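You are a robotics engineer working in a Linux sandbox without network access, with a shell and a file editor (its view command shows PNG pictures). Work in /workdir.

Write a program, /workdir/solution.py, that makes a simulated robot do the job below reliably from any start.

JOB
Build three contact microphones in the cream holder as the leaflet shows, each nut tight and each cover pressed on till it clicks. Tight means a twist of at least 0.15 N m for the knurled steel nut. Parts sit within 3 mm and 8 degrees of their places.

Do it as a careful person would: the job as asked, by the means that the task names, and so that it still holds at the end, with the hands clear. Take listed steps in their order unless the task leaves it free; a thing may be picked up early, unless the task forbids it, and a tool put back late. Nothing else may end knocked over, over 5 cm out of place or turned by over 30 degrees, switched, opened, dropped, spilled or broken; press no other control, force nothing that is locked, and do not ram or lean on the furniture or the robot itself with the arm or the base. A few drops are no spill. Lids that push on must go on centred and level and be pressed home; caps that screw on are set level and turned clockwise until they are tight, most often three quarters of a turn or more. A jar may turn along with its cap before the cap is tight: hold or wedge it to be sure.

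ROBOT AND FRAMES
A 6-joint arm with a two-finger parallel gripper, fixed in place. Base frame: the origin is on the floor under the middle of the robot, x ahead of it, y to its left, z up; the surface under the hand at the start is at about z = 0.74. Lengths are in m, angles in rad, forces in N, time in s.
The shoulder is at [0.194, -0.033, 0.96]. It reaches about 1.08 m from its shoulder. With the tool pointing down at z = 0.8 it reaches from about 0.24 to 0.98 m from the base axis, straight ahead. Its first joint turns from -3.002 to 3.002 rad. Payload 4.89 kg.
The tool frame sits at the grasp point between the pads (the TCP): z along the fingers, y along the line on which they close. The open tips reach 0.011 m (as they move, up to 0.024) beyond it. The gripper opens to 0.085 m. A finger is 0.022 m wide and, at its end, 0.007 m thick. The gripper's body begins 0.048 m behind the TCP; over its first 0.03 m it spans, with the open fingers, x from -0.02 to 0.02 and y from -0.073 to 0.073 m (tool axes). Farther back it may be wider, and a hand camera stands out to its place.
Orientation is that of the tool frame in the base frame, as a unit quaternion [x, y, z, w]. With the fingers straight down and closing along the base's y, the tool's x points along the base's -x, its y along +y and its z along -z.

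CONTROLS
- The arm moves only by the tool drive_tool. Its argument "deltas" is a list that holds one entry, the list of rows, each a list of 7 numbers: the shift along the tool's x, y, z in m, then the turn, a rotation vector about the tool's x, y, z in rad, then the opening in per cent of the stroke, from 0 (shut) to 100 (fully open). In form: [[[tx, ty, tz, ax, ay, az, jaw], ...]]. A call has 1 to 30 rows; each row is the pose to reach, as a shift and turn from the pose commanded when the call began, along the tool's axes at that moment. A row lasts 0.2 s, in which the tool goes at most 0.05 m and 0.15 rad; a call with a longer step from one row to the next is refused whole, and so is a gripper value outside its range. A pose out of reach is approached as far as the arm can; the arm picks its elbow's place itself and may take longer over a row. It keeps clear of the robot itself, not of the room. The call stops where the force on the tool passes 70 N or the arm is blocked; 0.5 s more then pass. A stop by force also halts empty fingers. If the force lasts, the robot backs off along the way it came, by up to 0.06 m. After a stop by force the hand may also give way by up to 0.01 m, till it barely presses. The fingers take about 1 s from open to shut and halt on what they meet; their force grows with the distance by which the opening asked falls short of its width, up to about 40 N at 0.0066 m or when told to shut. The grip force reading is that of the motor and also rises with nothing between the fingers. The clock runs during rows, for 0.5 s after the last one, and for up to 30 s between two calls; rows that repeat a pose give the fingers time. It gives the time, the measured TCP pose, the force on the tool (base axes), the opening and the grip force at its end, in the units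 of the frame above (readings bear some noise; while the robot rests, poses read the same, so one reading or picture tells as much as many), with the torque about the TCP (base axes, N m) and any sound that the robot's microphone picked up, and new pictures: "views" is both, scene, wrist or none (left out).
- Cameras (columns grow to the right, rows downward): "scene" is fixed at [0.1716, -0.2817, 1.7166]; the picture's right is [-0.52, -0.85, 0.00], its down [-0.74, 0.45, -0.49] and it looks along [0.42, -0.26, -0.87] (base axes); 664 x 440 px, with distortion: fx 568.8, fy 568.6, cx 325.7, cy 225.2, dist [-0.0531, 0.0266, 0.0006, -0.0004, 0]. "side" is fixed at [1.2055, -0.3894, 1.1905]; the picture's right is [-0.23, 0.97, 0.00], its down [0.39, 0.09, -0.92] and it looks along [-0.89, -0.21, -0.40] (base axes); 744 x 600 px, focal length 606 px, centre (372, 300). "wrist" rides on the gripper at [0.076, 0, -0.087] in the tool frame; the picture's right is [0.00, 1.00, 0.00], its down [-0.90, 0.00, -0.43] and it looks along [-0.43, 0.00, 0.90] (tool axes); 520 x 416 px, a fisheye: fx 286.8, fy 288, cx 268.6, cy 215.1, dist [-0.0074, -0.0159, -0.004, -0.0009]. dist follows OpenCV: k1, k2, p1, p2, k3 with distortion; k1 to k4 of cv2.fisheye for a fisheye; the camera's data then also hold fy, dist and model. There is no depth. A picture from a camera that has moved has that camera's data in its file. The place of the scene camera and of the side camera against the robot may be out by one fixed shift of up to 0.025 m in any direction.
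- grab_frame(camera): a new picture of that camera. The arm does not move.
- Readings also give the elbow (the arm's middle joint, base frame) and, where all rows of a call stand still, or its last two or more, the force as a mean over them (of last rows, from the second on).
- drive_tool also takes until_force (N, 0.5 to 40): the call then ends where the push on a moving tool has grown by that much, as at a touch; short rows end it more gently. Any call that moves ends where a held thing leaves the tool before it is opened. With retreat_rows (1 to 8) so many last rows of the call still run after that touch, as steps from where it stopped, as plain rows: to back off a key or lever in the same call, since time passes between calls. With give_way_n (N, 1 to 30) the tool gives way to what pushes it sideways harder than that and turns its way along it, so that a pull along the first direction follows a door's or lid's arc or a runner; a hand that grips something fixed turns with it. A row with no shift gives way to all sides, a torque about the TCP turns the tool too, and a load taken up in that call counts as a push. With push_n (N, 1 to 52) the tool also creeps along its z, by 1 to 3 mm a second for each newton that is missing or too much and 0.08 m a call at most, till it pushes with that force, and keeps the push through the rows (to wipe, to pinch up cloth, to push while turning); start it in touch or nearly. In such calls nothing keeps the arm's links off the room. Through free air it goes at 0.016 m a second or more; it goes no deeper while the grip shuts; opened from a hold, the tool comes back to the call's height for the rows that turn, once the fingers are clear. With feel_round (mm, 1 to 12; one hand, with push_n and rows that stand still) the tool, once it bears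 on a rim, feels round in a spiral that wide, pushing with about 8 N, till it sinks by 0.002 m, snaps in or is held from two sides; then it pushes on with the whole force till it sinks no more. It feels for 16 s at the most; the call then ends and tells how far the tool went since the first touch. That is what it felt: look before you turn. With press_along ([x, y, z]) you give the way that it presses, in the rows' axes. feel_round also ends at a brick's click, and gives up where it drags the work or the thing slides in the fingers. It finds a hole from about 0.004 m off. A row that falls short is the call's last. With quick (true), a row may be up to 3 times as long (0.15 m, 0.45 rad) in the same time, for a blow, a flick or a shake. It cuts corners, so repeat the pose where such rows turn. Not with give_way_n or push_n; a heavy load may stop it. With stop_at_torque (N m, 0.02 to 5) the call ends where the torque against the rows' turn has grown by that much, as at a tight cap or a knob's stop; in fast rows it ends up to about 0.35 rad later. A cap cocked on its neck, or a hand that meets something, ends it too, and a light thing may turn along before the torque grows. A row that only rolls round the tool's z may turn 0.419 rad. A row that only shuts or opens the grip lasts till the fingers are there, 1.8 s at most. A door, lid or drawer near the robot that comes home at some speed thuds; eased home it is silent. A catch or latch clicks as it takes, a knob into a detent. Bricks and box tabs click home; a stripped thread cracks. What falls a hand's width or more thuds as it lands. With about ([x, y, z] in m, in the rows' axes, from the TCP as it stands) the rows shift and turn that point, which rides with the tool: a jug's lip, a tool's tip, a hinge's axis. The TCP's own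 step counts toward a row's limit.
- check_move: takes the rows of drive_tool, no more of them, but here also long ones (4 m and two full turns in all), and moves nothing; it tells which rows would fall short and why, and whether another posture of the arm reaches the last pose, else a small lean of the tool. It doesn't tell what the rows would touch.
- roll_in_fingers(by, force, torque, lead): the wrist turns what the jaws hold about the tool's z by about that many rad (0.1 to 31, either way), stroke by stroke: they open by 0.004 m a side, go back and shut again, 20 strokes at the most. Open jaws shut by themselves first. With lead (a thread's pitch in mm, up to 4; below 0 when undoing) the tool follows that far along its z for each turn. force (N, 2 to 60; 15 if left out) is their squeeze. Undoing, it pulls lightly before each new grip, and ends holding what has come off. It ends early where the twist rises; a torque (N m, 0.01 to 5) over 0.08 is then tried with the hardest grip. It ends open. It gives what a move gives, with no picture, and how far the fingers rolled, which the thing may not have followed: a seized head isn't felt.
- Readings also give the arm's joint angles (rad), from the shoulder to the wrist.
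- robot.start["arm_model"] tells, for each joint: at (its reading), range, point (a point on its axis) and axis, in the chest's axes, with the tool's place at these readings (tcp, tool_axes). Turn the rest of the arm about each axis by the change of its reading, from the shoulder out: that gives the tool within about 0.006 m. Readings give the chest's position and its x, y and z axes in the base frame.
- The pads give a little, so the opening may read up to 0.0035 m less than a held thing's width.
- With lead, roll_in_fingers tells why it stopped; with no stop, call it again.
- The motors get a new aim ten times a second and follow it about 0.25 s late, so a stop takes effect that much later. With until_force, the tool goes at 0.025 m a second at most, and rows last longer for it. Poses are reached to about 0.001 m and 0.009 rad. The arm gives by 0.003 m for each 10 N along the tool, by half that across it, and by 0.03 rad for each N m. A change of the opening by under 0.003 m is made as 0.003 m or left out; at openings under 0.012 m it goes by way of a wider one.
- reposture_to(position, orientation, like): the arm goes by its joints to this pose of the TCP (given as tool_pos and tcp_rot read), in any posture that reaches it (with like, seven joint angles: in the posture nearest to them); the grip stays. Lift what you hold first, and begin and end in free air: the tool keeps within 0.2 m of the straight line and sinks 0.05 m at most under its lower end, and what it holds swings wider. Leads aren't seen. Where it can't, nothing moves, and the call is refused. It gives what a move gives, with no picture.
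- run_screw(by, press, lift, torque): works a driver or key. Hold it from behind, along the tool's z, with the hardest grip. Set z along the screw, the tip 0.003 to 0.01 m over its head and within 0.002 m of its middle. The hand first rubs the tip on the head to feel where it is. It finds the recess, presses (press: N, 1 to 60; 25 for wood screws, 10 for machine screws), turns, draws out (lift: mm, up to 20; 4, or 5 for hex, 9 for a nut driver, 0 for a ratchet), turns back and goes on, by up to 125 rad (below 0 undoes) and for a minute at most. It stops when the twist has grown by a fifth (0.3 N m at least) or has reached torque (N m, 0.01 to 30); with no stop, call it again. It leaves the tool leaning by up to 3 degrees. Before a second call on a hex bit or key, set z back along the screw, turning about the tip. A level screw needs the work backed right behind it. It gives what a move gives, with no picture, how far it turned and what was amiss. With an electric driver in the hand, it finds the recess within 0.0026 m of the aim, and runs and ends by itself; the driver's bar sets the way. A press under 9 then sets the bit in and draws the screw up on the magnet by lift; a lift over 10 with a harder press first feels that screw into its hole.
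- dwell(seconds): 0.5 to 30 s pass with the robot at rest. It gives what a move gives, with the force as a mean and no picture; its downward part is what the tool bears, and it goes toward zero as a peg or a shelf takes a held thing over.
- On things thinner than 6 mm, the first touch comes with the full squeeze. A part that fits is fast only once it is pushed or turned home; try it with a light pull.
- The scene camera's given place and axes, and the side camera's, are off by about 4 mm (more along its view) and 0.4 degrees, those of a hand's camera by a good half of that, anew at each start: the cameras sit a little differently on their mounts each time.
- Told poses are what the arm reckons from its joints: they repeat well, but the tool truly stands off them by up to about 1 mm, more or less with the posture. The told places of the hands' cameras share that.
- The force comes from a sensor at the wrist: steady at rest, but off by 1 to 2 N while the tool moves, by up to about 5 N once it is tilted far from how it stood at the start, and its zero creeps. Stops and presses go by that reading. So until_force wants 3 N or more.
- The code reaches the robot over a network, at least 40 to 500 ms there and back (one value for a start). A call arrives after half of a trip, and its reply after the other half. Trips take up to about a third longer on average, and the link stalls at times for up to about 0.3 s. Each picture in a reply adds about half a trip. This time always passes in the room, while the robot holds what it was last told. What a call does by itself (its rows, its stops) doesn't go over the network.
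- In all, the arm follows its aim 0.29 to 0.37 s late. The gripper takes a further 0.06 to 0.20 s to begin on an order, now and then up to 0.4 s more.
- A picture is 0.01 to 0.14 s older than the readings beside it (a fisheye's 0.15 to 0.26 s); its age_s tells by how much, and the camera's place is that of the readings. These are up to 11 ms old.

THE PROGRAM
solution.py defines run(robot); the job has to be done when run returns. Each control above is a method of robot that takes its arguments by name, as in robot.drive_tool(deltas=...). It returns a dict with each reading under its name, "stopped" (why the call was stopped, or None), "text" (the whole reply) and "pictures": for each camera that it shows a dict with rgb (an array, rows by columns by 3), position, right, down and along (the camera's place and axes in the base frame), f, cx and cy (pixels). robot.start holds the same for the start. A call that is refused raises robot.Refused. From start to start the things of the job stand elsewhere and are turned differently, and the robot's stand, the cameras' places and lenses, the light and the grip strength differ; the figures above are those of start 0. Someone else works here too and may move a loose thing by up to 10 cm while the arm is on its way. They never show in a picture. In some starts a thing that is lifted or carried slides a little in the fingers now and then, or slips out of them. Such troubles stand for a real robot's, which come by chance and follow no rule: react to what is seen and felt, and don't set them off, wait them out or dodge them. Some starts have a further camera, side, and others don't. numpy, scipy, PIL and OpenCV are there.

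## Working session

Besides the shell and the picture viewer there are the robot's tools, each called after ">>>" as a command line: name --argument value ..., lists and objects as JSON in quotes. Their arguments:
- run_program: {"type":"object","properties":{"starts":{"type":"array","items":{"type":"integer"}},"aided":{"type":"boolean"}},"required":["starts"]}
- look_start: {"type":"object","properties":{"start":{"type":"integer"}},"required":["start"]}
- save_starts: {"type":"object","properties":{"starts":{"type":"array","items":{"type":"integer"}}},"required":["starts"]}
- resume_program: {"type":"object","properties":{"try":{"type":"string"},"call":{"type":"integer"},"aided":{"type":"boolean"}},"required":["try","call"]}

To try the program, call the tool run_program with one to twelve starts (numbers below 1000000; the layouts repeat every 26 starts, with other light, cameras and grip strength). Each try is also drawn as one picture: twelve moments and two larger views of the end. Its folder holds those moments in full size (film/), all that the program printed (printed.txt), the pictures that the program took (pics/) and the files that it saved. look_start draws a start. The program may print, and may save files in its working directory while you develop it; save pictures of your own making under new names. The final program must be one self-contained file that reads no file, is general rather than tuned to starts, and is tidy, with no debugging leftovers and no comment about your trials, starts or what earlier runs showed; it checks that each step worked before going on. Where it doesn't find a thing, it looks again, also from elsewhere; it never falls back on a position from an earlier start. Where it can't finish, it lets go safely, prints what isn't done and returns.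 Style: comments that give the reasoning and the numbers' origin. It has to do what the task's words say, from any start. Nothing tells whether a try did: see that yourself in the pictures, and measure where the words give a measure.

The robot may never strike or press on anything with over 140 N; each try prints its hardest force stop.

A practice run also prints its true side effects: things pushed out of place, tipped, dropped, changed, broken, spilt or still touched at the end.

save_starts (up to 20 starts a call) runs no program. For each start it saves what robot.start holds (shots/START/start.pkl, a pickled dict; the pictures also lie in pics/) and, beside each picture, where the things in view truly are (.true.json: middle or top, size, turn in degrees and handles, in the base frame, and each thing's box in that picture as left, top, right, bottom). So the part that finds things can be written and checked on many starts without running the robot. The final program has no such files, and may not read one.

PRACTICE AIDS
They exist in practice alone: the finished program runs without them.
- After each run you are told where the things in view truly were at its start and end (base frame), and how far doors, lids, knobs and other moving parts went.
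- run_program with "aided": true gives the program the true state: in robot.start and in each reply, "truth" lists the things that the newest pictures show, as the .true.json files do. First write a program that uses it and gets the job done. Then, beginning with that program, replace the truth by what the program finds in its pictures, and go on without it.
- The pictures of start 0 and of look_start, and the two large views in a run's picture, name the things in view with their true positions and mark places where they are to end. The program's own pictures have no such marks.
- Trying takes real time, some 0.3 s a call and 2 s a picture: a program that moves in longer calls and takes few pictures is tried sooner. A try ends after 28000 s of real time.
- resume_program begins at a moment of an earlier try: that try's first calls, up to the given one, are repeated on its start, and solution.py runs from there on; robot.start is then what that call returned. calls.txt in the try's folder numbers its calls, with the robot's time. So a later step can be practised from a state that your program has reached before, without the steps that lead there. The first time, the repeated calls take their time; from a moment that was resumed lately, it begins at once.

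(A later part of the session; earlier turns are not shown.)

>>> run_program --starts '[19,18,20,10,14,3,15,1,2,4,5,8]' --aided true

```text
start 19: the program ran to its end; ended at 1047 s after 400 calls; force stops 0; side effects: none; picture: runs/017_start19/film.png
truly, at the start (base frame, m): microphone foot middle [0.557, -0.598, 0.764], turned -113.0 degrees; pink piezo washer middle [0.495, -0.534, 0.744], turned -8.0 degrees; brass weight middle [0.266, -0.539, 0.745], turned 58.0 degrees; microphone foot middle [0.527, -0.745, 0.764], turned -36.0 degrees; pink piezo washer middle [0.32, -0.49, 0.744], turned 115.0 degrees; purple weight middle [0.214, -0.644, 0.745], turned 5.0 degrees; microphone foot middle [0.417, -0.507, 0.764], turned -177.0 degrees; pink piezo washer middle [0.464, -0.65, 0.744], turned 177.0 degrees; black weight middle [0.184, -0.756, 0.745], turned -49.0 degrees; knurled steel nut middle [0.189, -0.552, 0.744], turned 17.0 degrees; red microphone cover middle [0.427, -0.584, 0.759], turned 97.0 degrees; knurled steel nut middle [0.583, -0.679, 0.744], turned -28.0 degrees; yellow microphone cover middle [0.348, -0.626, 0.759], turned -132.0 degrees; knurled steel nut middle [0.403, -0.659, 0.744], turned -110.0 degrees; blue microphone cover middle [0.175, -0.702, 0.759], turned 63.0 degrees
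truly, at the end (base frame, m): microphone foot middle [0.285, -0.751, 0.774], turned 178.0 degrees; pink piezo washer middle [0.357, -0.751, 0.776], turned 5.0 degrees; brass weight middle [0.429, -0.751, 0.785], turned 161.0 degrees; microphone foot middle [0.357, -0.751, 0.774], turned -62.0 degrees; pink piezo washer middle [0.429, -0.751, 0.776], turned -36.0 degrees; purple weight middle [0.357, -0.751, 0.785], turned 51.0 degrees; microphone foot middle [0.429, -0.751, 0.774], turned 178.0 degrees; pink piezo washer middle [0.286, -0.751, 0.776], turned 162.0 degrees; black weight middle [0.286, -0.751, 0.785], turned -50.0 degrees; knurled steel nut middle [0.357, -0.751, 0.794], turned 96.0 degrees; red microphone cover middle [0.429, -0.751, 0.785], turned 126.0 degrees; knurled steel nut middle [0.285, -0.751, 0.794], turned -63.0 degrees; yellow microphone cover middle [0.357, -0.751, 0.785], turned -131.0 degrees; knurled steel nut middle [0.429, -0.751, 0.794], turned -89.0 degrees; blue microphone cover middle [0.285, -0.751, 0.785], turned 94.0 degrees; yellow guard cage middle [0.675, -0.556, 0.779], turned -180.0 degrees
['All three microphones are built.']

start 18: the program ran to its end; ended at 837 s after 324 calls; force stops 0; side effects: none; picture: runs/017_start18/film.png
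truly, at the start (base frame, m): microphone foot middle [0.321, -0.58, 0.764], turned 45.0 degrees; pink piezo washer middle [0.598, -0.494, 0.744], turned 135.0 degrees; brass weight middle [0.538, -0.49, 0.745], turned 157.0 degrees; microphone foot middle [0.562, -0.562, 0.764], turned 159.0 degrees; pink piezo washer middle [0.493, -0.516, 0.744], turned 13.0 degrees; purple weight middle [0.659, -0.535, 0.745], turned 50.0 degrees; microphone foot middle [0.672, -0.684, 0.764], turned -153.0 degrees; pink piezo washer middle [0.424, -0.591, 0.744], turned -4.0 degrees; black weight middle [0.331, -0.526, 0.745], turned 163.0 degrees; knurled steel nut middle [0.24, -0.64, 0.744], turned -53.0 degrees; red microphone cover middle [0.304, -0.662, 0.759], turned -102.0 degrees; knurled steel nut middle [0.587, -0.633, 0.744], turned 90.0 degrees; yellow microphone cover middle [0.265, -0.486, 0.759], turned -119.0 degrees; knurled steel nut middle [0.481, -0.604, 0.744], turned -152.0 degrees; blue microphone cover middle [0.426, -0.499, 0.759], turned -102.0 degrees
truly, at the end (base frame, m): microphone foot middle [0.457, -0.701, 0.774], turned 58.0 degrees; pink piezo washer middle [0.529, -0.701, 0.776], turned 89.0 degrees; brass weight middle [0.529, -0.701, 0.785], turned -160.0 degrees; microphone foot middle [0.385, -0.701, 0.774], turned 178.0 degrees; pink piezo washer middle [0.457, -0.701, 0.776], turned 71.0 degrees; purple weight middle [0.458, -0.701, 0.785], turned 37.0 degrees; microphone foot middle [0.529, -0.701, 0.774], turned 178.0 degrees; pink piezo washer middle [0.386, -0.701, 0.776], turned -12.0 degrees; black weight middle [0.386, -0.701, 0.785], turned 162.0 degrees; knurled steel nut middle [0.529, -0.701, 0.794], turned 16.0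 degrees; red microphone cover middle [0.529, -0.701, 0.785], turned -12.0 degrees; knurled steel nut middle [0.385, -0.701, 0.794], turned 102.0 degrees; yellow microphone cover middle [0.457, -0.701, 0.785], turned -30.0 degrees; knurled steel nut middle [0.457, -0.701, 0.794], turned -146.0 degrees; blue microphone cover middle [0.385, -0.701, 0.785], turned -56.0 degrees; yellow guard cage middle [0.775, -0.506, 0.779], turned -180.0 degrees
['All three microphones are built.']

start 20: the program ran to its end; ended at 749 s after 312 calls; force stops 0; side effects: none; picture: runs/017_start20/film.png
truly, at the start (base frame, m): microphone foot middle [0.565, -0.488, 0.764], turned -171.0 degrees; pink piezo washer middle [0.421, -0.597, 0.744], turned -150.0 degrees; brass weight middle [0.4, -0.692, 0.745], turned -122.0 degrees; microphone foot middle [0.505, -0.723, 0.764], turned -76.0 degrees; pink piezo washer middle [0.18, -0.541, 0.744], turned -38.0 degrees; purple weight middle [0.504, -0.636, 0.745], turned -64.0 degrees; microphone foot middle [0.567, -0.607, 0.764], turned -122.0 degrees; pink piezo washer middle [0.199, -0.615, 0.744], turned 84.0 degrees; black weight middle [0.233, -0.538, 0.745], turned -53.0 degrees; knurled steel nut middle [0.334, -0.615, 0.744], turned -137.0 degrees; red microphone cover middle [0.353, -0.549, 0.759], turned -136.0 degrees; knurled steel nut middle [0.507, -0.482, 0.744], turned -116.0 degrees; yellow microphone cover middle [0.319, -0.48, 0.759], turned 149.0 degrees; knurled steel nut middle [0.407, -0.643, 0.744], turned 80.0 degrees; blue microphone cover middle [0.215, -0.674, 0.759], turned -50.0 degrees
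truly, at the end (base frame, m): microphone foot middle [0.357, -0.751, 0.774], turned 178.0 degrees; pink piezo washer middle [0.286, -0.751, 0.776], turned 163.0 degrees; brass weight middle [0.429, -0.751, 0.785], turned -113.0 degrees; microphone foot middle [0.43, -0.751, 0.774], turned -2.0 degrees; pink piezo washer middle [0.429, -0.752, 0.776], turned 66.0 degrees; purple weight middle [0.358, -0.751, 0.785], turned -64.0 degrees; microphone foot middle [0.285, -0.751, 0.774], turned 178.0 degrees; pink piezo washer middle [0.357, -0.751, 0.776], turned 111.0 degrees; black weight middle [0.286, -0.751, 0.785], turned -13.0 degrees; knurled steel nut middle [0.285, -0.751, 0.794], turned 170.0 degrees; red microphone cover middle [0.43, -0.751, 0.785], turned -178.0 degrees; knurled steel nut middle [0.43, -0.751, 0.794], turned -108.0 degrees; yellow microphone cover middle [0.357, -0.751, 0.785], turned 149.0 degrees; knurled steel nut middle [0.357, -0.751, 0.794], turned 83.0 degrees; blue microphone cover middle [0.285, -0.751, 0.785], turned -80.0 degrees; yellow guard cage middle [0.675, -0.556, 0.779], turned -180.0 degrees
['All three microphones are built.']

start 10: the program ran to its end; ended at 942 s after 338 calls; force stops 0; side effects: none; picture: runs/017_start10/film.png
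truly, at the start (base frame, m): microphone foot middle [0.737, -0.612, 0.764], turned -58.0 degrees; pink piezo washer middle [0.573, -0.638, 0.744], turned 30.0 degrees; brass weight middle [0.388, -0.724, 0.745], turned 44.0 degrees; microphone foot middle [0.341, -0.667, 0.764], turned 8.0 degrees; pink piezo washer middle [0.406, -0.653, 0.744], turned -151.0 degrees; purple weight middle [0.66, -0.68, 0.745], turned -174.0 degrees; microphone foot middle [0.726, -0.815, 0.764], turned 37.0 degrees; pink piezo washer middle [0.339, -0.838, 0.744], turned 28.0 degrees; black weight middle [0.579, -0.539, 0.745], turned -64.0 degrees; knurled steel nut middle [0.598, -0.722, 0.744], turned -171.0 degrees; red microphone cover middle [0.297, -0.536, 0.759], turned -169.0 degrees; knurled steel nut middle [0.476, -0.681, 0.744], turned -50.0 degrees; yellow microphone cover middle [0.395, -0.579, 0.759], turned 17.0 degrees; knurled steel nut middle [0.547, -0.7, 0.744], turned -20.0 degrees; blue microphone cover middle [0.508, -0.557, 0.759], turned -137.0 degrees
truly, at the end (base frame, m): microphone foot middle [0.589, -0.831, 0.766], turned 167.0 degrees; pink piezo washer middle [0.436, -0.801, 0.776], turned 27.0 degrees; brass weight middle [0.595, -0.844, 0.757], turned -29.0 degrees; microphone foot middle [0.508, -0.801, 0.774], turned 117.0 degrees; pink piezo washer middle [0.508, -0.801, 0.776], turned -135.0 degrees; purple weight middle [0.508, -0.801, 0.785], turned -153.0 degrees; microphone foot middle [0.436, -0.801, 0.774], turned 177.0 degrees; pink piezo washer middle [0.591, -0.837, 0.762], turned -23.0 degrees; black weight middle [0.435, -0.801, 0.785], turned 98.0 degrees; knurled steel nut middle [0.508, -0.801, 0.794], turned -130.0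 degrees; red microphone cover middle [0.297, -0.536, 0.759], turned -169.0 degrees; knurled steel nut middle [0.436, -0.801, 0.794], turned -49.0 degrees; yellow microphone cover middle [0.395, -0.579, 0.759], turned 17.0 degrees; knurled steel nut middle [0.598, -0.852, 0.753], turned -45.0 degrees; blue microphone cover middle [0.508, -0.557, 0.759], turned -137.0 degrees; microphone leaflet middle [0.499, -1.003, 0.873], turned -179.0 degrees
['s farther than a row can; nothing moved. Not fitted: nut (red pocket), blue cover (blue pocket), yellow cover (yellow pocket), red cover (red pocket).']

start 14: the program ran to its end; ended at 946 s after 350 calls; force stops 0; side effects: none; picture: runs/017_start14/film.png
truly, at the start (base frame, m): microphone foot middle [0.623, -0.683, 0.764], turned 122.0 degrees; pink piezo washer middle [0.403, -0.516, 0.744], turned -7.0 degrees; brass weight middle [0.307, -0.461, 0.745], turned -111.0 degrees; microphone foot middle [0.475, -0.445, 0.764], turned -95.0 degrees; pink piezo washer middle [0.378, -0.447, 0.744], turned 51.0 degrees; purple weight middle [0.373, -0.572, 0.745], turned 88.0 degrees; microphone foot middle [0.455, -0.577, 0.764], turned 51.0 degrees; pink piezo washer middle [0.519, -0.593, 0.744], turned 129.0 degrees; black weight middle [0.225, -0.583, 0.745], turned -149.0 degrees; knurled steel nut middle [0.516, -0.51, 0.744], turned -55.0 degrees; red microphone cover middle [0.223, -0.712, 0.759], turned 2.0 degrees; knurled steel nut middle [0.374, -0.616, 0.744], turned -97.0 degrees; yellow microphone cover middle [0.308, -0.594, 0.759], turned 140.0 degrees; knurled steel nut middle [0.602, -0.532, 0.744], turned -152.0 degrees; blue microphone cover middle [0.215, -0.528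, 0.759], turned -89.0 degrees; wooden tray middle [0.015, -0.586, 0.754], turned 180.0 degrees
truly, at the end (base frame, m): microphone foot middle [0.48, -0.701, 0.774], turned 178.0 degrees; pink piezo washer middle [0.336, -0.701, 0.776], turned -40.0 degrees; brass weight middle [0.479, -0.701, 0.785], turned 112.0 degrees; microphone foot middle [0.407, -0.701, 0.774], turned -122.0 degrees; pink piezo washer middle [0.479, -0.701, 0.776], turned 80.0 degrees; purple weight middle [0.408, -0.7, 0.785], turned 132.0 degrees; microphone foot middle [0.335, -0.701, 0.774], turned -2.0 degrees; pink piezo washer middle [0.408, -0.701, 0.776], turned 142.0 degrees; black weight middle [0.336, -0.701, 0.785], turned 133.0 degrees; knurled steel nut middle [0.407, -0.701, 0.794], turned -74.0 degrees; red microphone cover middle [0.48, -0.701, 0.785], turned 108.0 degrees; knurled steel nut middle [0.48, -0.701, 0.794], turned -92.0 degrees; yellow microphone cover middle [0.407, -0.701, 0.785], turned 156.0 degrees; knurled steel nut middle [0.335, -0.701, 0.794], turned -179.0 degrees; blue microphone cover middle [0.335, -0.701, 0.785], turned -179.0 degrees; yellow guard cage middle [0.725, -0.506, 0.779], turned 180.0 degrees
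['All three microphones are built.']

start 3: the program ran to its end; ended at 1092 s after 449 calls; force stops 0; side effects: none; picture: runs/017_start3/film.png
truly, at the start (base frame, m): microphone foot middle [0.526, -0.703, 0.764], turned -2.0 degrees; pink piezo washer middle [0.696, -0.637, 0.744], turned -10.0 degrees; brass weight middle [0.631, -0.726, 0.745], turned -9.0 degrees; microphone foot middle [0.592, -0.641, 0.764], turned 108.0 degrees; pink piezo washer middle [0.376, -0.709, 0.744], turned -179.0 degrees; purple weight middle [0.594, -0.527, 0.745], turned -93.0 degrees; microphone foot middle [0.426, -0.708, 0.764], turned -90.0 degrees; pink piezo washer middle [0.416, -0.587, 0.744], turned 86.0 degrees; black weight middle [0.609, -0.867, 0.745], turned 149.0 degrees; knurled steel nut middle [0.294, -0.548, 0.744], turned 47.0 degrees; red microphone cover middle [0.53, -0.577, 0.759], turned -138.0 degrees; knurled steel nut middle [0.323, -0.723, 0.744], turned 63.0 degrees; yellow microphone cover middle [0.463, -0.539, 0.759], turned -90.0 degrees; knurled steel nut middle [0.506, -0.647, 0.744], turned 34.0 degrees; blue microphone cover middle [0.382, -0.638, 0.759], turned -96.0 degrees; wooden tray middle [0.115, -0.686, 0.754], turned 180.0 degrees
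truly, at the end (base frame, m): microphone foot middle [0.508, -0.801, 0.774], turned -2.0 degrees; pink piezo washer middle [0.436, -0.801, 0.776], turned -29.0 degrees; brass weight middle [0.58, -0.801, 0.785], turned 3.0 degrees; microphone foot middle [0.436, -0.801, 0.774], turned 118.0 degrees; pink piezo washer middle [0.58, -0.801, 0.776], turned -167.0 degrees; purple weight middle [0.507, -0.801, 0.785], turned 95.0 degrees; microphone foot middle [0.58, -0.801, 0.774], turned -122.0 degrees; pink piezo washer middle [0.507, -0.801, 0.776], turned 160.0 degrees; black weight middle [0.436, -0.801, 0.785], turned 180.0 degrees; knurled steel nut middle [0.58, -0.801, 0.794], turned 133.0 degrees; red microphone cover middle [0.58, -0.801, 0.785], turned 162.0 degrees; knurled steel nut middle [0.508, -0.801, 0.794], turned 162.0 degrees; yellow microphone cover middle [0.508, -0.801, 0.785], turned 120.0 degrees; knurled steel nut middle [0.436, -0.801, 0.794], turned -13.0 degrees; blue microphone cover middle [0.436, -0.801, 0.785], turned -126.0 degrees; yellow guard cage middle [0.825, -0.606, 0.779], turned -180.0 degrees
['All three microphones are built.']

start 15: the program ran to its end; ended at 840 s after 341 calls; force stops 0; side effects: none; picture: runs/017_start15/film.png
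truly, at the start (base frame, m): microphone foot middle [0.357, -0.606, 0.764], turned 150.0 degrees; pink piezo washer middle [0.591, -0.529, 0.744], turned 52.0 degrees; brass weight middle [0.212, -0.523, 0.745], turned -91.0 degrees; microphone foot middle [0.53, -0.538, 0.764], turned -153.0 degrees; pink piezo washer middle [0.273, -0.596, 0.744], turned 54.0 degrees; purple weight middle [0.236, -0.718, 0.745], turned -1.0 degrees; microphone foot middle [0.438, -0.571, 0.764], turned 70.0 degrees; pink piezo washer middle [0.542, -0.603, 0.744], turned 154.0 degrees; black weight middle [0.214, -0.677, 0.745], turned 26.0 degrees; knurled steel nut middle [0.364, -0.514, 0.744], turned -39.0 degrees; red microphone cover middle [0.437, -0.645, 0.759], turned 86.0 degrees; knurled steel nut middle [0.206, -0.466, 0.744], turned -112.0 degrees; yellow microphone cover middle [0.265, -0.467, 0.759], turned -101.0 degrees; knurled steel nut middle [0.29, -0.647, 0.744], turned -108.0 degrees; blue microphone cover middle [0.308, -0.542, 0.759], turned 82.0 degrees; wooden tray middle [0.015, -0.636, 0.754], turned 180.0 degrees
truly, at the end (base frame, m): microphone foot middle [0.336, -0.751, 0.774], turned 118.0 degrees; pink piezo washer middle [0.48, -0.751, 0.776], turned 4.0 degrees; brass weight middle [0.48, -0.751, 0.785], turned -2.0 degrees; microphone foot middle [0.479, -0.751, 0.774], turned -122.0 degrees; pink piezo washer middle [0.408, -0.752, 0.776], turned 52.0 degrees; purple weight middle [0.407, -0.751, 0.785], turned -3.0 degrees; microphone foot middle [0.407, -0.751, 0.774], turned 58.0 degrees; pink piezo washer middle [0.336, -0.751, 0.776], turned 123.0 degrees; black weight middle [0.336, -0.751, 0.785], turned 99.0 degrees; knurled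 steel nut middle [0.407, -0.751, 0.794], turned -172.0 degrees; red microphone cover middle [0.479, -0.751, 0.785], turned 117.0 degrees; knurled steel nut middle [0.479, -0.751, 0.794], turned -40.0 degrees; yellow microphone cover middle [0.407, -0.751, 0.785], turned -146.0 degrees; knurled steel nut middle [0.336, -0.751, 0.794], turned -146.0 degrees; blue microphone cover middle [0.336, -0.751, 0.785], turned 98.0 degrees; microphone leaflet middle [0.412, -0.897, 0.873], turned 180.0 degrees
['All three microphones are built.']

start 1: the program ran to its end; ended at 778 s after 324 calls; force stops 0; side effects: none; picture: runs/017_start1/film.png
truly, at the start (base frame, m): microphone foot middle [0.506, -0.568, 0.764], turned 91.0 degrees; pink piezo washer middle [0.558, -0.618, 0.744], turned 44.0 degrees; brass weight middle [0.499, -0.644, 0.745], turned 103.0 degrees; microphone foot middle [0.43, -0.551, 0.764], turned -100.0 degrees; pink piezo washer middle [0.362, -0.562, 0.744], turned -88.0 degrees; purple weight middle [0.342, -0.622, 0.745], turned 98.0 degrees; microphone foot middle [0.584, -0.798, 0.764], turned 42.0 degrees; pink piezo washer middle [0.496, -0.718, 0.744], turned -165.0 degrees; black weight middle [0.195, -0.71, 0.745], turned 116.0 degrees; knurled steel nut middle [0.308, -0.712, 0.744], turned -102.0 degrees; red microphone cover middle [0.248, -0.716, 0.759], turned 127.0 degrees; knurled steel nut middle [0.553, -0.726, 0.744], turned 97.0 degrees; yellow microphone cover middle [0.403, -0.634, 0.759], turned 96.0 degrees; knurled steel nut middle [0.181, -0.781, 0.744], turned -44.0 degrees; blue microphone cover middle [0.251, -0.573, 0.759], turned 66.0 degrees; yellow guard cage middle [0.675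, -0.606, 0.779], turned -180.0 degrees
truly, at the end (base frame, m): microphone foot middle [0.285, -0.801, 0.774], turned 58.0 degrees; pink piezo washer middle [0.358, -0.801, 0.776], turned 54.0 degrees; brass weight middle [0.429, -0.801, 0.785], turned 115.0 degrees; microphone foot middle [0.357, -0.801, 0.774], turned -122.0 degrees; pink piezo washer middle [0.429, -0.801, 0.776], turned -134.0 degrees; purple weight middle [0.358, -0.801, 0.785], turned 18.0 degrees; microphone foot middle [0.43, -0.801, 0.774], turned 58.0 degrees; pink piezo washer middle [0.286, -0.801, 0.776], turned 178.0 degrees; black weight middle [0.285, -0.801, 0.785], turned 180.0 degrees; knurled steel nut middle [0.357, -0.801, 0.794], turned -155.0 degrees; red microphone cover middle [0.43, -0.801, 0.785], turned 142.0 degrees; knurled steel nut middle [0.285, -0.801, 0.794], turned 59.0 degrees; yellow microphone cover middle [0.357, -0.801, 0.785], turned 81.0 degrees; knurled steel nut middle [0.43, -0.801, 0.794], turned 36.0 degrees; blue microphone cover middle [0.285, -0.801, 0.785], turned 50.0 degrees; yellow guard cage middle [0.675, -0.606, 0.779], turned -180.0 degrees
['All three microphones are built.']

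start 2: the program ran to its end; ended at 940 s after 344 calls; force stops 0; side effects: none; picture: runs/017_start2/film.png
truly, at the start (base frame, m): microphone foot middle [0.474, -0.611, 0.764], turned 153.0 degrees; pink piezo washer middle [0.28, -0.72, 0.744], turned 131.0 degrees; brass weight middle [0.187, -0.611, 0.745], turned 113.0 degrees; microphone foot middle [0.486, -0.702, 0.764], turned -128.0 degrees; pink piezo washer middle [0.559, -0.536, 0.744], turned -38.0 degrees; purple weight middle [0.623, -0.677, 0.745], turned -63.0 degrees; microphone foot middle [0.367, -0.701, 0.764], turned -61.0 degrees; pink piezo washer middle [0.337, -0.627, 0.744], turned -152.0 degrees; black weight middle [0.368, -0.537, 0.745], turned -102.0 degrees; knurled steel nut middle [0.235, -0.597, 0.744], turned 86.0 degrees; red microphone cover middle [0.241, -0.814, 0.759], turned 18.0 degrees; knurled steel nut middle [0.419, -0.614, 0.744], turned -92.0 degrees; yellow microphone cover middle [0.289, -0.608, 0.759], turned -1.0 degrees; knurled steel nut middle [0.447, -0.555, 0.744], turned -160.0 degrees; blue microphone cover middle [0.212, -0.693, 0.759], turned -74.0 degrees
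truly, at the end (base frame, m): microphone foot middle [0.408, -0.801, 0.774], turned 118.0 degrees; pink piezo washer middle [0.407, -0.801, 0.776], turned 114.0 degrees; brass weight middle [0.48, -0.801, 0.785], turned 170.0 degrees; microphone foot middle [0.335, -0.801, 0.774], turned -122.0 degrees; pink piezo washer middle [0.479, -0.801, 0.776], turned 170.0 degrees; purple weight middle [0.407, -0.802, 0.785], turned -112.0 degrees; microphone foot middle [0.48, -0.801, 0.774], turned 178.0 degrees; pink piezo washer middle [0.335, -0.801, 0.776], turned 170.0 degrees; black weight middle [0.335, -0.801, 0.785], turned -104.0 degrees; knurled steel nut middle [0.48, -0.801, 0.794], turned 170.0 degrees; red microphone cover middle [0.48, -0.801, 0.785], turned 64.0 degrees; knurled steel nut middle [0.335, -0.801, 0.794], turned -97.0 degrees; yellow microphone cover middle [0.408, -0.801, 0.785], turned -16.0 degrees; knurled steel nut middle [0.408, -0.801, 0.794], turned 124.0 degrees; blue microphone cover middle [0.335, -0.801, 0.785], turned -149.0 degrees; yellow guard cage middle [0.725, -0.606, 0.779], turned -180.0 degrees
['All three microphones are built.']

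start 4: the program ran to its end; ended at 1004 s after 346 calls; force stops 0; side effects: none; picture: runs/017_start4/film.png
truly, at the start (base frame, m): microphone foot middle [0.525, -0.504, 0.764], turned -7.0 degrees; pink piezo washer middle [0.479, -0.624, 0.744], turned 32.0 degrees; brass weight middle [0.598, -0.629, 0.745], turned 82.0 degrees; microphone foot middle [0.555, -0.682, 0.764], turned -121.0 degrees; pink piezo washer middle [0.542, -0.584, 0.744], turned -22.0 degrees; purple weight middle [0.42, -0.564, 0.745], turned 129.0 degrees; microphone foot middle [0.423, -0.673, 0.764], turned -114.0 degrees; pink piezo washer middle [0.195, -0.718, 0.744], turned -39.0 degrees; black weight middle [0.338, -0.668, 0.745], turned 132.0 degrees; knurled steel nut middle [0.365, -0.596, 0.744], turned -50.0 degrees; red microphone cover middle [0.187, -0.646, 0.759], turned 111.0 degrees; knurled steel nut middle [0.239, -0.524, 0.744], turned -100.0 degrees; yellow microphone cover middle [0.184, -0.531, 0.759], turned 105.0 degrees; knurled steel nut middle [0.323, -0.524, 0.744], turned 94.0 degrees; blue microphone cover middle [0.248, -0.625, 0.759], turned 115.0 degrees; wooden tray middle [-0.035, -0.636, 0.754], turned 180.0 degrees
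truly, at the end (base frame, m): microphone foot middle [0.357, -0.751, 0.774], turned 178.0 degrees; pink piezo washer middle [0.286, -0.752, 0.776], turned 15.0 degrees; brass weight middle [0.429, -0.751, 0.785], turned 80.0 degrees; microphone foot middle [0.285, -0.751, 0.774], turned -122.0 degrees; pink piezo washer middle [0.358, -0.751, 0.776], turned -24.0 degrees; purple weight middle [0.358, -0.751, 0.785], turned 127.0 degrees; microphone foot middle [0.429, -0.751, 0.774], turned -122.0 degrees; pink piezo washer middle [0.429, -0.751, 0.776], turned 34.0 degrees; black weight middle [0.285, -0.751, 0.785], turned 114.0 degrees; knurled steel nut middle [0.285, -0.751, 0.794], turned -55.0 degrees; red microphone cover middle [0.429, -0.751, 0.785], turned -146.0 degrees; knurled steel nut middle [0.429, -0.751, 0.794], turned -152.0 degrees; yellow microphone cover middle [0.357, -0.751, 0.785], turned 165.0 degrees; knurled steel nut middle [0.357, -0.751, 0.794], turned -174.0 degrees; blue microphone cover middle [0.285, -0.751, 0.785], turned 112.0 degrees; yellow guard cage middle [0.675, -0.556, 0.779], turned -180.0 degrees
['All three microphones are built.']

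start 5: the program ran to its end; ended at 816 s after 320 calls; force stops 0; side effects: none; picture: runs/017_start5/film.png
truly, at the start (base frame, m): microphone foot middle [0.512, -0.619, 0.764], turned 71.0 degrees; pink piezo washer middle [0.44, -0.55, 0.744], turned -128.0 degrees; brass weight middle [0.375, -0.684, 0.745], turned -149.0 degrees; microphone foot middle [0.251, -0.713, 0.764], turned -134.0 degrees; pink piezo washer middle [0.539, -0.719, 0.744], turned 19.0 degrees; purple weight middle [0.537, -0.555, 0.745], turned -63.0 degrees; microphone foot middle [0.45, -0.68, 0.764], turned -94.0 degrees; pink piezo washer middle [0.15, -0.744, 0.744], turned 104.0 degrees; black weight middle [0.459, -0.78, 0.745], turned 179.0 degrees; knurled steel nut middle [0.234, -0.544, 0.744], turned -34.0 degrees; red microphone cover middle [0.173, -0.675, 0.759], turned -95.0 degrees; knurled steel nut middle [0.112, -0.64, 0.744], turned -118.0 degrees; yellow microphone cover middle [0.319, -0.699, 0.759], turned -45.0 degrees; knurled steel nut middle [0.224, -0.592, 0.744], turned -155.0 degrees; blue microphone cover middle [0.113, -0.573, 0.759], turned -136.0 degrees; wooden tray middle [-0.085, -0.686, 0.754], turned 180.0 degrees
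truly, at the end (base frame, m): microphone foot middle [0.235, -0.801, 0.774], turned 58.0 degrees; pink piezo washer middle [0.38, -0.801, 0.776], turned 66.0 degrees; brass weight middle [0.38, -0.801, 0.785], turned -123.0 degrees; microphone foot middle [0.38, -0.801, 0.774], turned 178.0 degrees; pink piezo washer middle [0.236, -0.801, 0.776], turned 16.0 degrees; purple weight middle [0.308, -0.802, 0.785], turned 84.0 degrees; microphone foot middle [0.307, -0.801, 0.774], turned -122.0 degrees; pink piezo washer middle [0.307, -0.801, 0.776], turned 162.0 degrees; black weight middle [0.236, -0.801, 0.785], turned -109.0 degrees; knurled steel nut middle [0.307, -0.801, 0.794], turned -58.0 degrees; red microphone cover middle [0.38, -0.801, 0.785], turned -35.0 degrees; knurled steel nut middle [0.38, -0.801, 0.794], turned -122.0 degrees; yellow microphone cover middle [0.307, -0.801, 0.785], turned -60.0 degrees; knurled steel nut middle [0.235, -0.801, 0.794], turned -91.0 degrees; blue microphone cover middle [0.235, -0.801, 0.785], turned -61.0 degrees; yellow guard cage middle [0.625, -0.606, 0.779], turned -180.0 degrees
['All three microphones are built.']

start 8: the program ran to its end; ended at 906 s after 314 calls; force stops 0; side effects: none; picture: runs/017_start8/film.png
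truly, at the start (base frame, m): microphone foot middle [0.446, -0.598, 0.764], turned -89.0 degrees; pink piezo washer middle [0.643, -0.419, 0.744], turned 39.0 degrees; brass weight middle [0.235, -0.429, 0.745], turned -51.0 degrees; microphone foot middle [0.545, -0.458, 0.764], turned -125.0 degrees; pink piezo washer middle [0.3, -0.652, 0.744], turned -168.0 degrees; purple weight middle [0.473, -0.465, 0.745], turned -124.0 degrees; microphone foot middle [0.697, -0.57, 0.764], turned -72.0 degrees; pink piezo washer middle [0.655, -0.672, 0.744], turned 102.0 degrees; black weight middle [0.575, -0.533, 0.745], turned -107.0 degrees; knurled steel nut middle [0.651, -0.482, 0.744], turned -67.0 degrees; red microphone cover middle [0.29, -0.483, 0.759], turned 16.0 degrees; knurled steel nut middle [0.248, -0.65, 0.744], turned -139.0 degrees; yellow microphone cover middle [0.497, -0.522, 0.759], turned -166.0 degrees; knurled steel nut middle [0.587, -0.586, 0.744], turned 67.0 degrees; blue microphone cover middle [0.503, -0.606, 0.759], turned -29.0 degrees; wooden tray middle [0.065, -0.586, 0.754], turned 180.0 degrees
truly, at the end (base frame, m): microphone foot middle [0.458, -0.701, 0.774], turned -122.0 degrees; pink piezo washer middle [0.529, -0.701, 0.776], turned 53.0 degrees; brass weight middle [0.529, -0.701, 0.785], turned -41.0 degrees; microphone foot middle [0.529, -0.701, 0.774], turned -122.0 degrees; pink piezo washer middle [0.457, -0.7, 0.776], turned -94.0 degrees; purple weight middle [0.457, -0.701, 0.785], turned 169.0 degrees; microphone foot middle [0.385, -0.701, 0.774], turned 178.0 degrees; pink piezo washer middle [0.386, -0.701, 0.776], turned 71.0 degrees; black weight middle [0.385, -0.701, 0.785], turned -124.0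 degrees; knurled steel nut middle [0.458, -0.701, 0.794], turned -137.0 degrees; red microphone cover middle [0.529, -0.701, 0.785], turned 122.0 degrees; knurled steel nut middle [0.529, -0.701, 0.794], turned -41.0 degrees; yellow microphone cover middle [0.458, -0.701, 0.785], turned -167.0 degrees; knurled steel nut middle [0.385, -0.701, 0.794], turned 44.0 degrees; blue microphone cover middle [0.385, -0.701, 0.785], turned -59.0 degrees; yellow guard cage middle [0.775, -0.506, 0.779], turned 180.0 degrees
['All three microphones are built.']
```

```bash
cd /workdir && ls runs | tail -15 && ls runs/017_start10 && tail -60 runs/017_start10/trace.txt && cat runs/017_start10/printed.txt | tail -30
```

```text
016_start12
016_start21
016_start5
017_start1
017_start10
017_start14
017_start15
017_start18
017_start19
017_start2
017_start20
017_start3
017_start4
017_start5
017_start8
calls.txt
film
film.png
log.pkl
pics
printed.txt
solution.py
trace.txt
176 474.4 recover None
182 495.2 parts 4 []
182 495.2  lying [([0.602, -0.755, 0.74], 81, 0.26), ([0.489, -0.753, 0.74], 91, 0.2), ([0.495, -0.755, 0.74], 80, 0.19), ([0.501, -0.749, 0.74], 94, 0.21), ([0.55, -0.755, 0.74], 79, 0.26)]
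182 495.2 recover None
188 516.5 parts 4 []
188 516.5  lying [([0.604, -0.758, 0.74], 54, 0.25), ([0.413, -0.755, 0.74], 103, 0.26), ([0.438, -0.755, 0.74], 82, 0.33), ([0.438, -0.755, 0.74], 78, 0.31), ([0.438, -0.755, 0.74], 81, 0.34)]
188 516.5 recover None
194 537.2 parts 4 []
194 537.2  lying [([0.597, -0.754, 0.74], 87, 0.27), ([0.498, -0.755, 0.74], 77, 0.22), ([0.5, -0.755, 0.74], 77, 0.21), ([0.413, -0.756, 0.74], 104, 0.26), ([0.541, -0.754, 0.74], 85, 0.22)]
194 537.2 recover None
200 558.7 parts 4 []
200 558.7  lying [([0.6, -0.747, 0.74], 103, 0.26), ([0.42, -0.755, 0.74], 95, 0.29), ([0.506, -0.755, 0.74], 100, 0.28), ([0.516, -0.755, 0.74], 81, 0.27), ([0.437, -0.759, 0.74], 55, 0.37)]
200 558.7 recover None
206 580.9 parts 4 []
206 580.9  lying [([0.604, -0.754, 0.74], 73, 0.28), ([0.49, -0.754, 0.74], 84, 0.21), ([0.495, -0.754, 0.74], 88, 0.21), ([0.493, -0.754, 0.74], 87, 0.23), ([0.51, -0.755, 0.74], 73, 0.25)]
206 580.9 recover None
212 601.8 parts 4 []
212 601.8  lying [([0.602, -0.755, 0.74], 81, 0.3), ([0.577, -0.754, 0.74], 77, 0.29), ([0.51, -0.755, 0.74], 81, 0.31), ([0.441, -0.752, 0.74], 93, 0.29), ([0.411, -0.756, 0.74], 100, 0.28)]
212 601.8 recover Part(name='nut', at=array([ 0.5453, -0.6986,  0.7397]), yaw=np.float64(0.5550592163664452), lying=True, upturned=False, score=np.float64(0.7971014492753623))
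212 601.8 tip nut True (array([ 0.555, -0.692,  0.769]), 32, 35) -75
213 610.4  look 0.92 [-0.1  0.6  0. ] []
216 617.7  grip 0.0248 17.7 [-0.7, 0.7, 0.7] 3.24
216 617.7  aside [ 0.587 -0.601  0.74 ] 390 -40
223 638.4 parts 5 []
223 638.4 recover Part(name='nut', at=array([ 0.5088, -0.7407,  0.7397]), yaw=np.float64(0.0), lying=False, upturned=False, score=np.float64(0.9623655913978495))
224 643.2  hole 3.23 3.42
224 643.2 plan nut 4.9 (array([ 0.599, -0.72 ,  0.766]), 420, 5) 105
225 647.2  look 1.0 [0.1 0.5 0. ] []
228 653.8  grip 0.0248 18.0 [0.3, -0.1, 0.3] 3.2
228 653.8  seen 0.86 [-0.22 -0.24  0.  ] 0.0
229 657.3  seen 0.84 [-0.03 -0.02  0.  ] 0.0
229 657.3  foot 0.54 [-0.1 -0.4  0. ]
231 661.5  lower True -0.19 [0.2, 0.1, 0.2] 0.0248
232 662.9  stroke 4 195 45
237 675.1  turn 0.42 0.0239 18.2 [-0.4, 0.7, -0.4] [-0.1, -0.04, 0.03] None
242 689.0  turn 0.83 0.0239 16.8 [-0.1, 0.4, 0.2] [0.03, -0.01, 0.03] None
247 704.3  turn 1.25 0.0239 17.5 [-1.2, 2.6, 0.1] [0.09, -0.02, 0.03] None
252 718.6  turn 1.67 0.0239 18.2 [-0.3, 0.1, -0.2] [-0.07, -0.08, 0.03] None
257 733.7  turn 2.08 0.0239 17.3 [-0.5, 0.1, -0.1] [-0.03, -0.05, 0.03] None
262 747.7  turn 2.5 0.0236 17.8 [0.0, 0.5, -0.2] [-0.06, 0.0, 0.04] None
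267 761.2  turn 2.92 0.0239 18.1 [0.0, -0.6, -0.2] [-0.02, -0.04, 0.02] None
272 776.0  turn 3.33 0.0236 18.2 [0.0, -0.2, -0.2] [-0.01, 0.02, 0.03] None
277 790.7  turn 3.75 0.0236 18.4 [-0.1, 0.6, 0.1] [0.04, 0.01, 0.03] None
282 806.8  turn 4.17 0.0236 18.0 [-0.3, 0.4, 0.3] [-0.06, -0.03, 0.03] None
287 822.3  turn 4.58 0.0236 18.3 [0.0, 0.1, 0.0] [-0.04, 0.0, 0.03] None
292 837.7  turn 5.0 0.0236 18.1 [-0.3, 0.6, 0.0] [-0.1, -0.03, 0.01] None
297 852.2  turn 5.42 0.0236 17.9 [0.2, 0.4, 0.2] [-0.07, 0.01, 0.03] None
302 866.2  turn 5.83 0.0239 17.3 [0.1, -0.3, -0.2] [-0.05, -0.06, 0.04] None
307 880.4  turn 6.2 0.0236 17.4 [0.0, 0.3, 0.0] [0.03, 0.02, -0.02] stopped in row 20: the torque grew by the amount a
317 895.1  twist [0.02 0.14 0.15 0.19 0.21 0.28]
319 898.9  check 0.92 [0.46 0.45 0.  ] 0.0
319 898.9 plan nut 11.6 (array([ 0.509, -0.737,  0.767]), 270, -10) 315
321 906.3  look 1.0 [0.3 0.  0. ] []
324 912.6  grip 0.0248 17.4 [0.0, -0.1, 0.3] 3.41
324 912.6  seen 0.68 [ 0.11 -0.37  0.  ] 0.0
327 924.9  seen 0.83 [0.12 0.26 0.  ] 0.0
327 924.9  foot 0.43 [ 1.08 -0.22  0.  ]
329 929.5  lower True -0.08 [-0.3, -0.5, 0.4] 0.0248
330 930.9  stroke 16 175 75
335 938.0 Stopped: row 1 steps farther than a row can; nothing moved. Not fitted: nut (red pocket), blue cover (blue pocket), yellow cover (yellow pocket), red cover (red pocket).
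['s farther than a row can; nothing moved. Not fitted: nut (red pocket), blue cover (blue pocket), yellow cover (yellow pocket), red cover (red pocket).']
```

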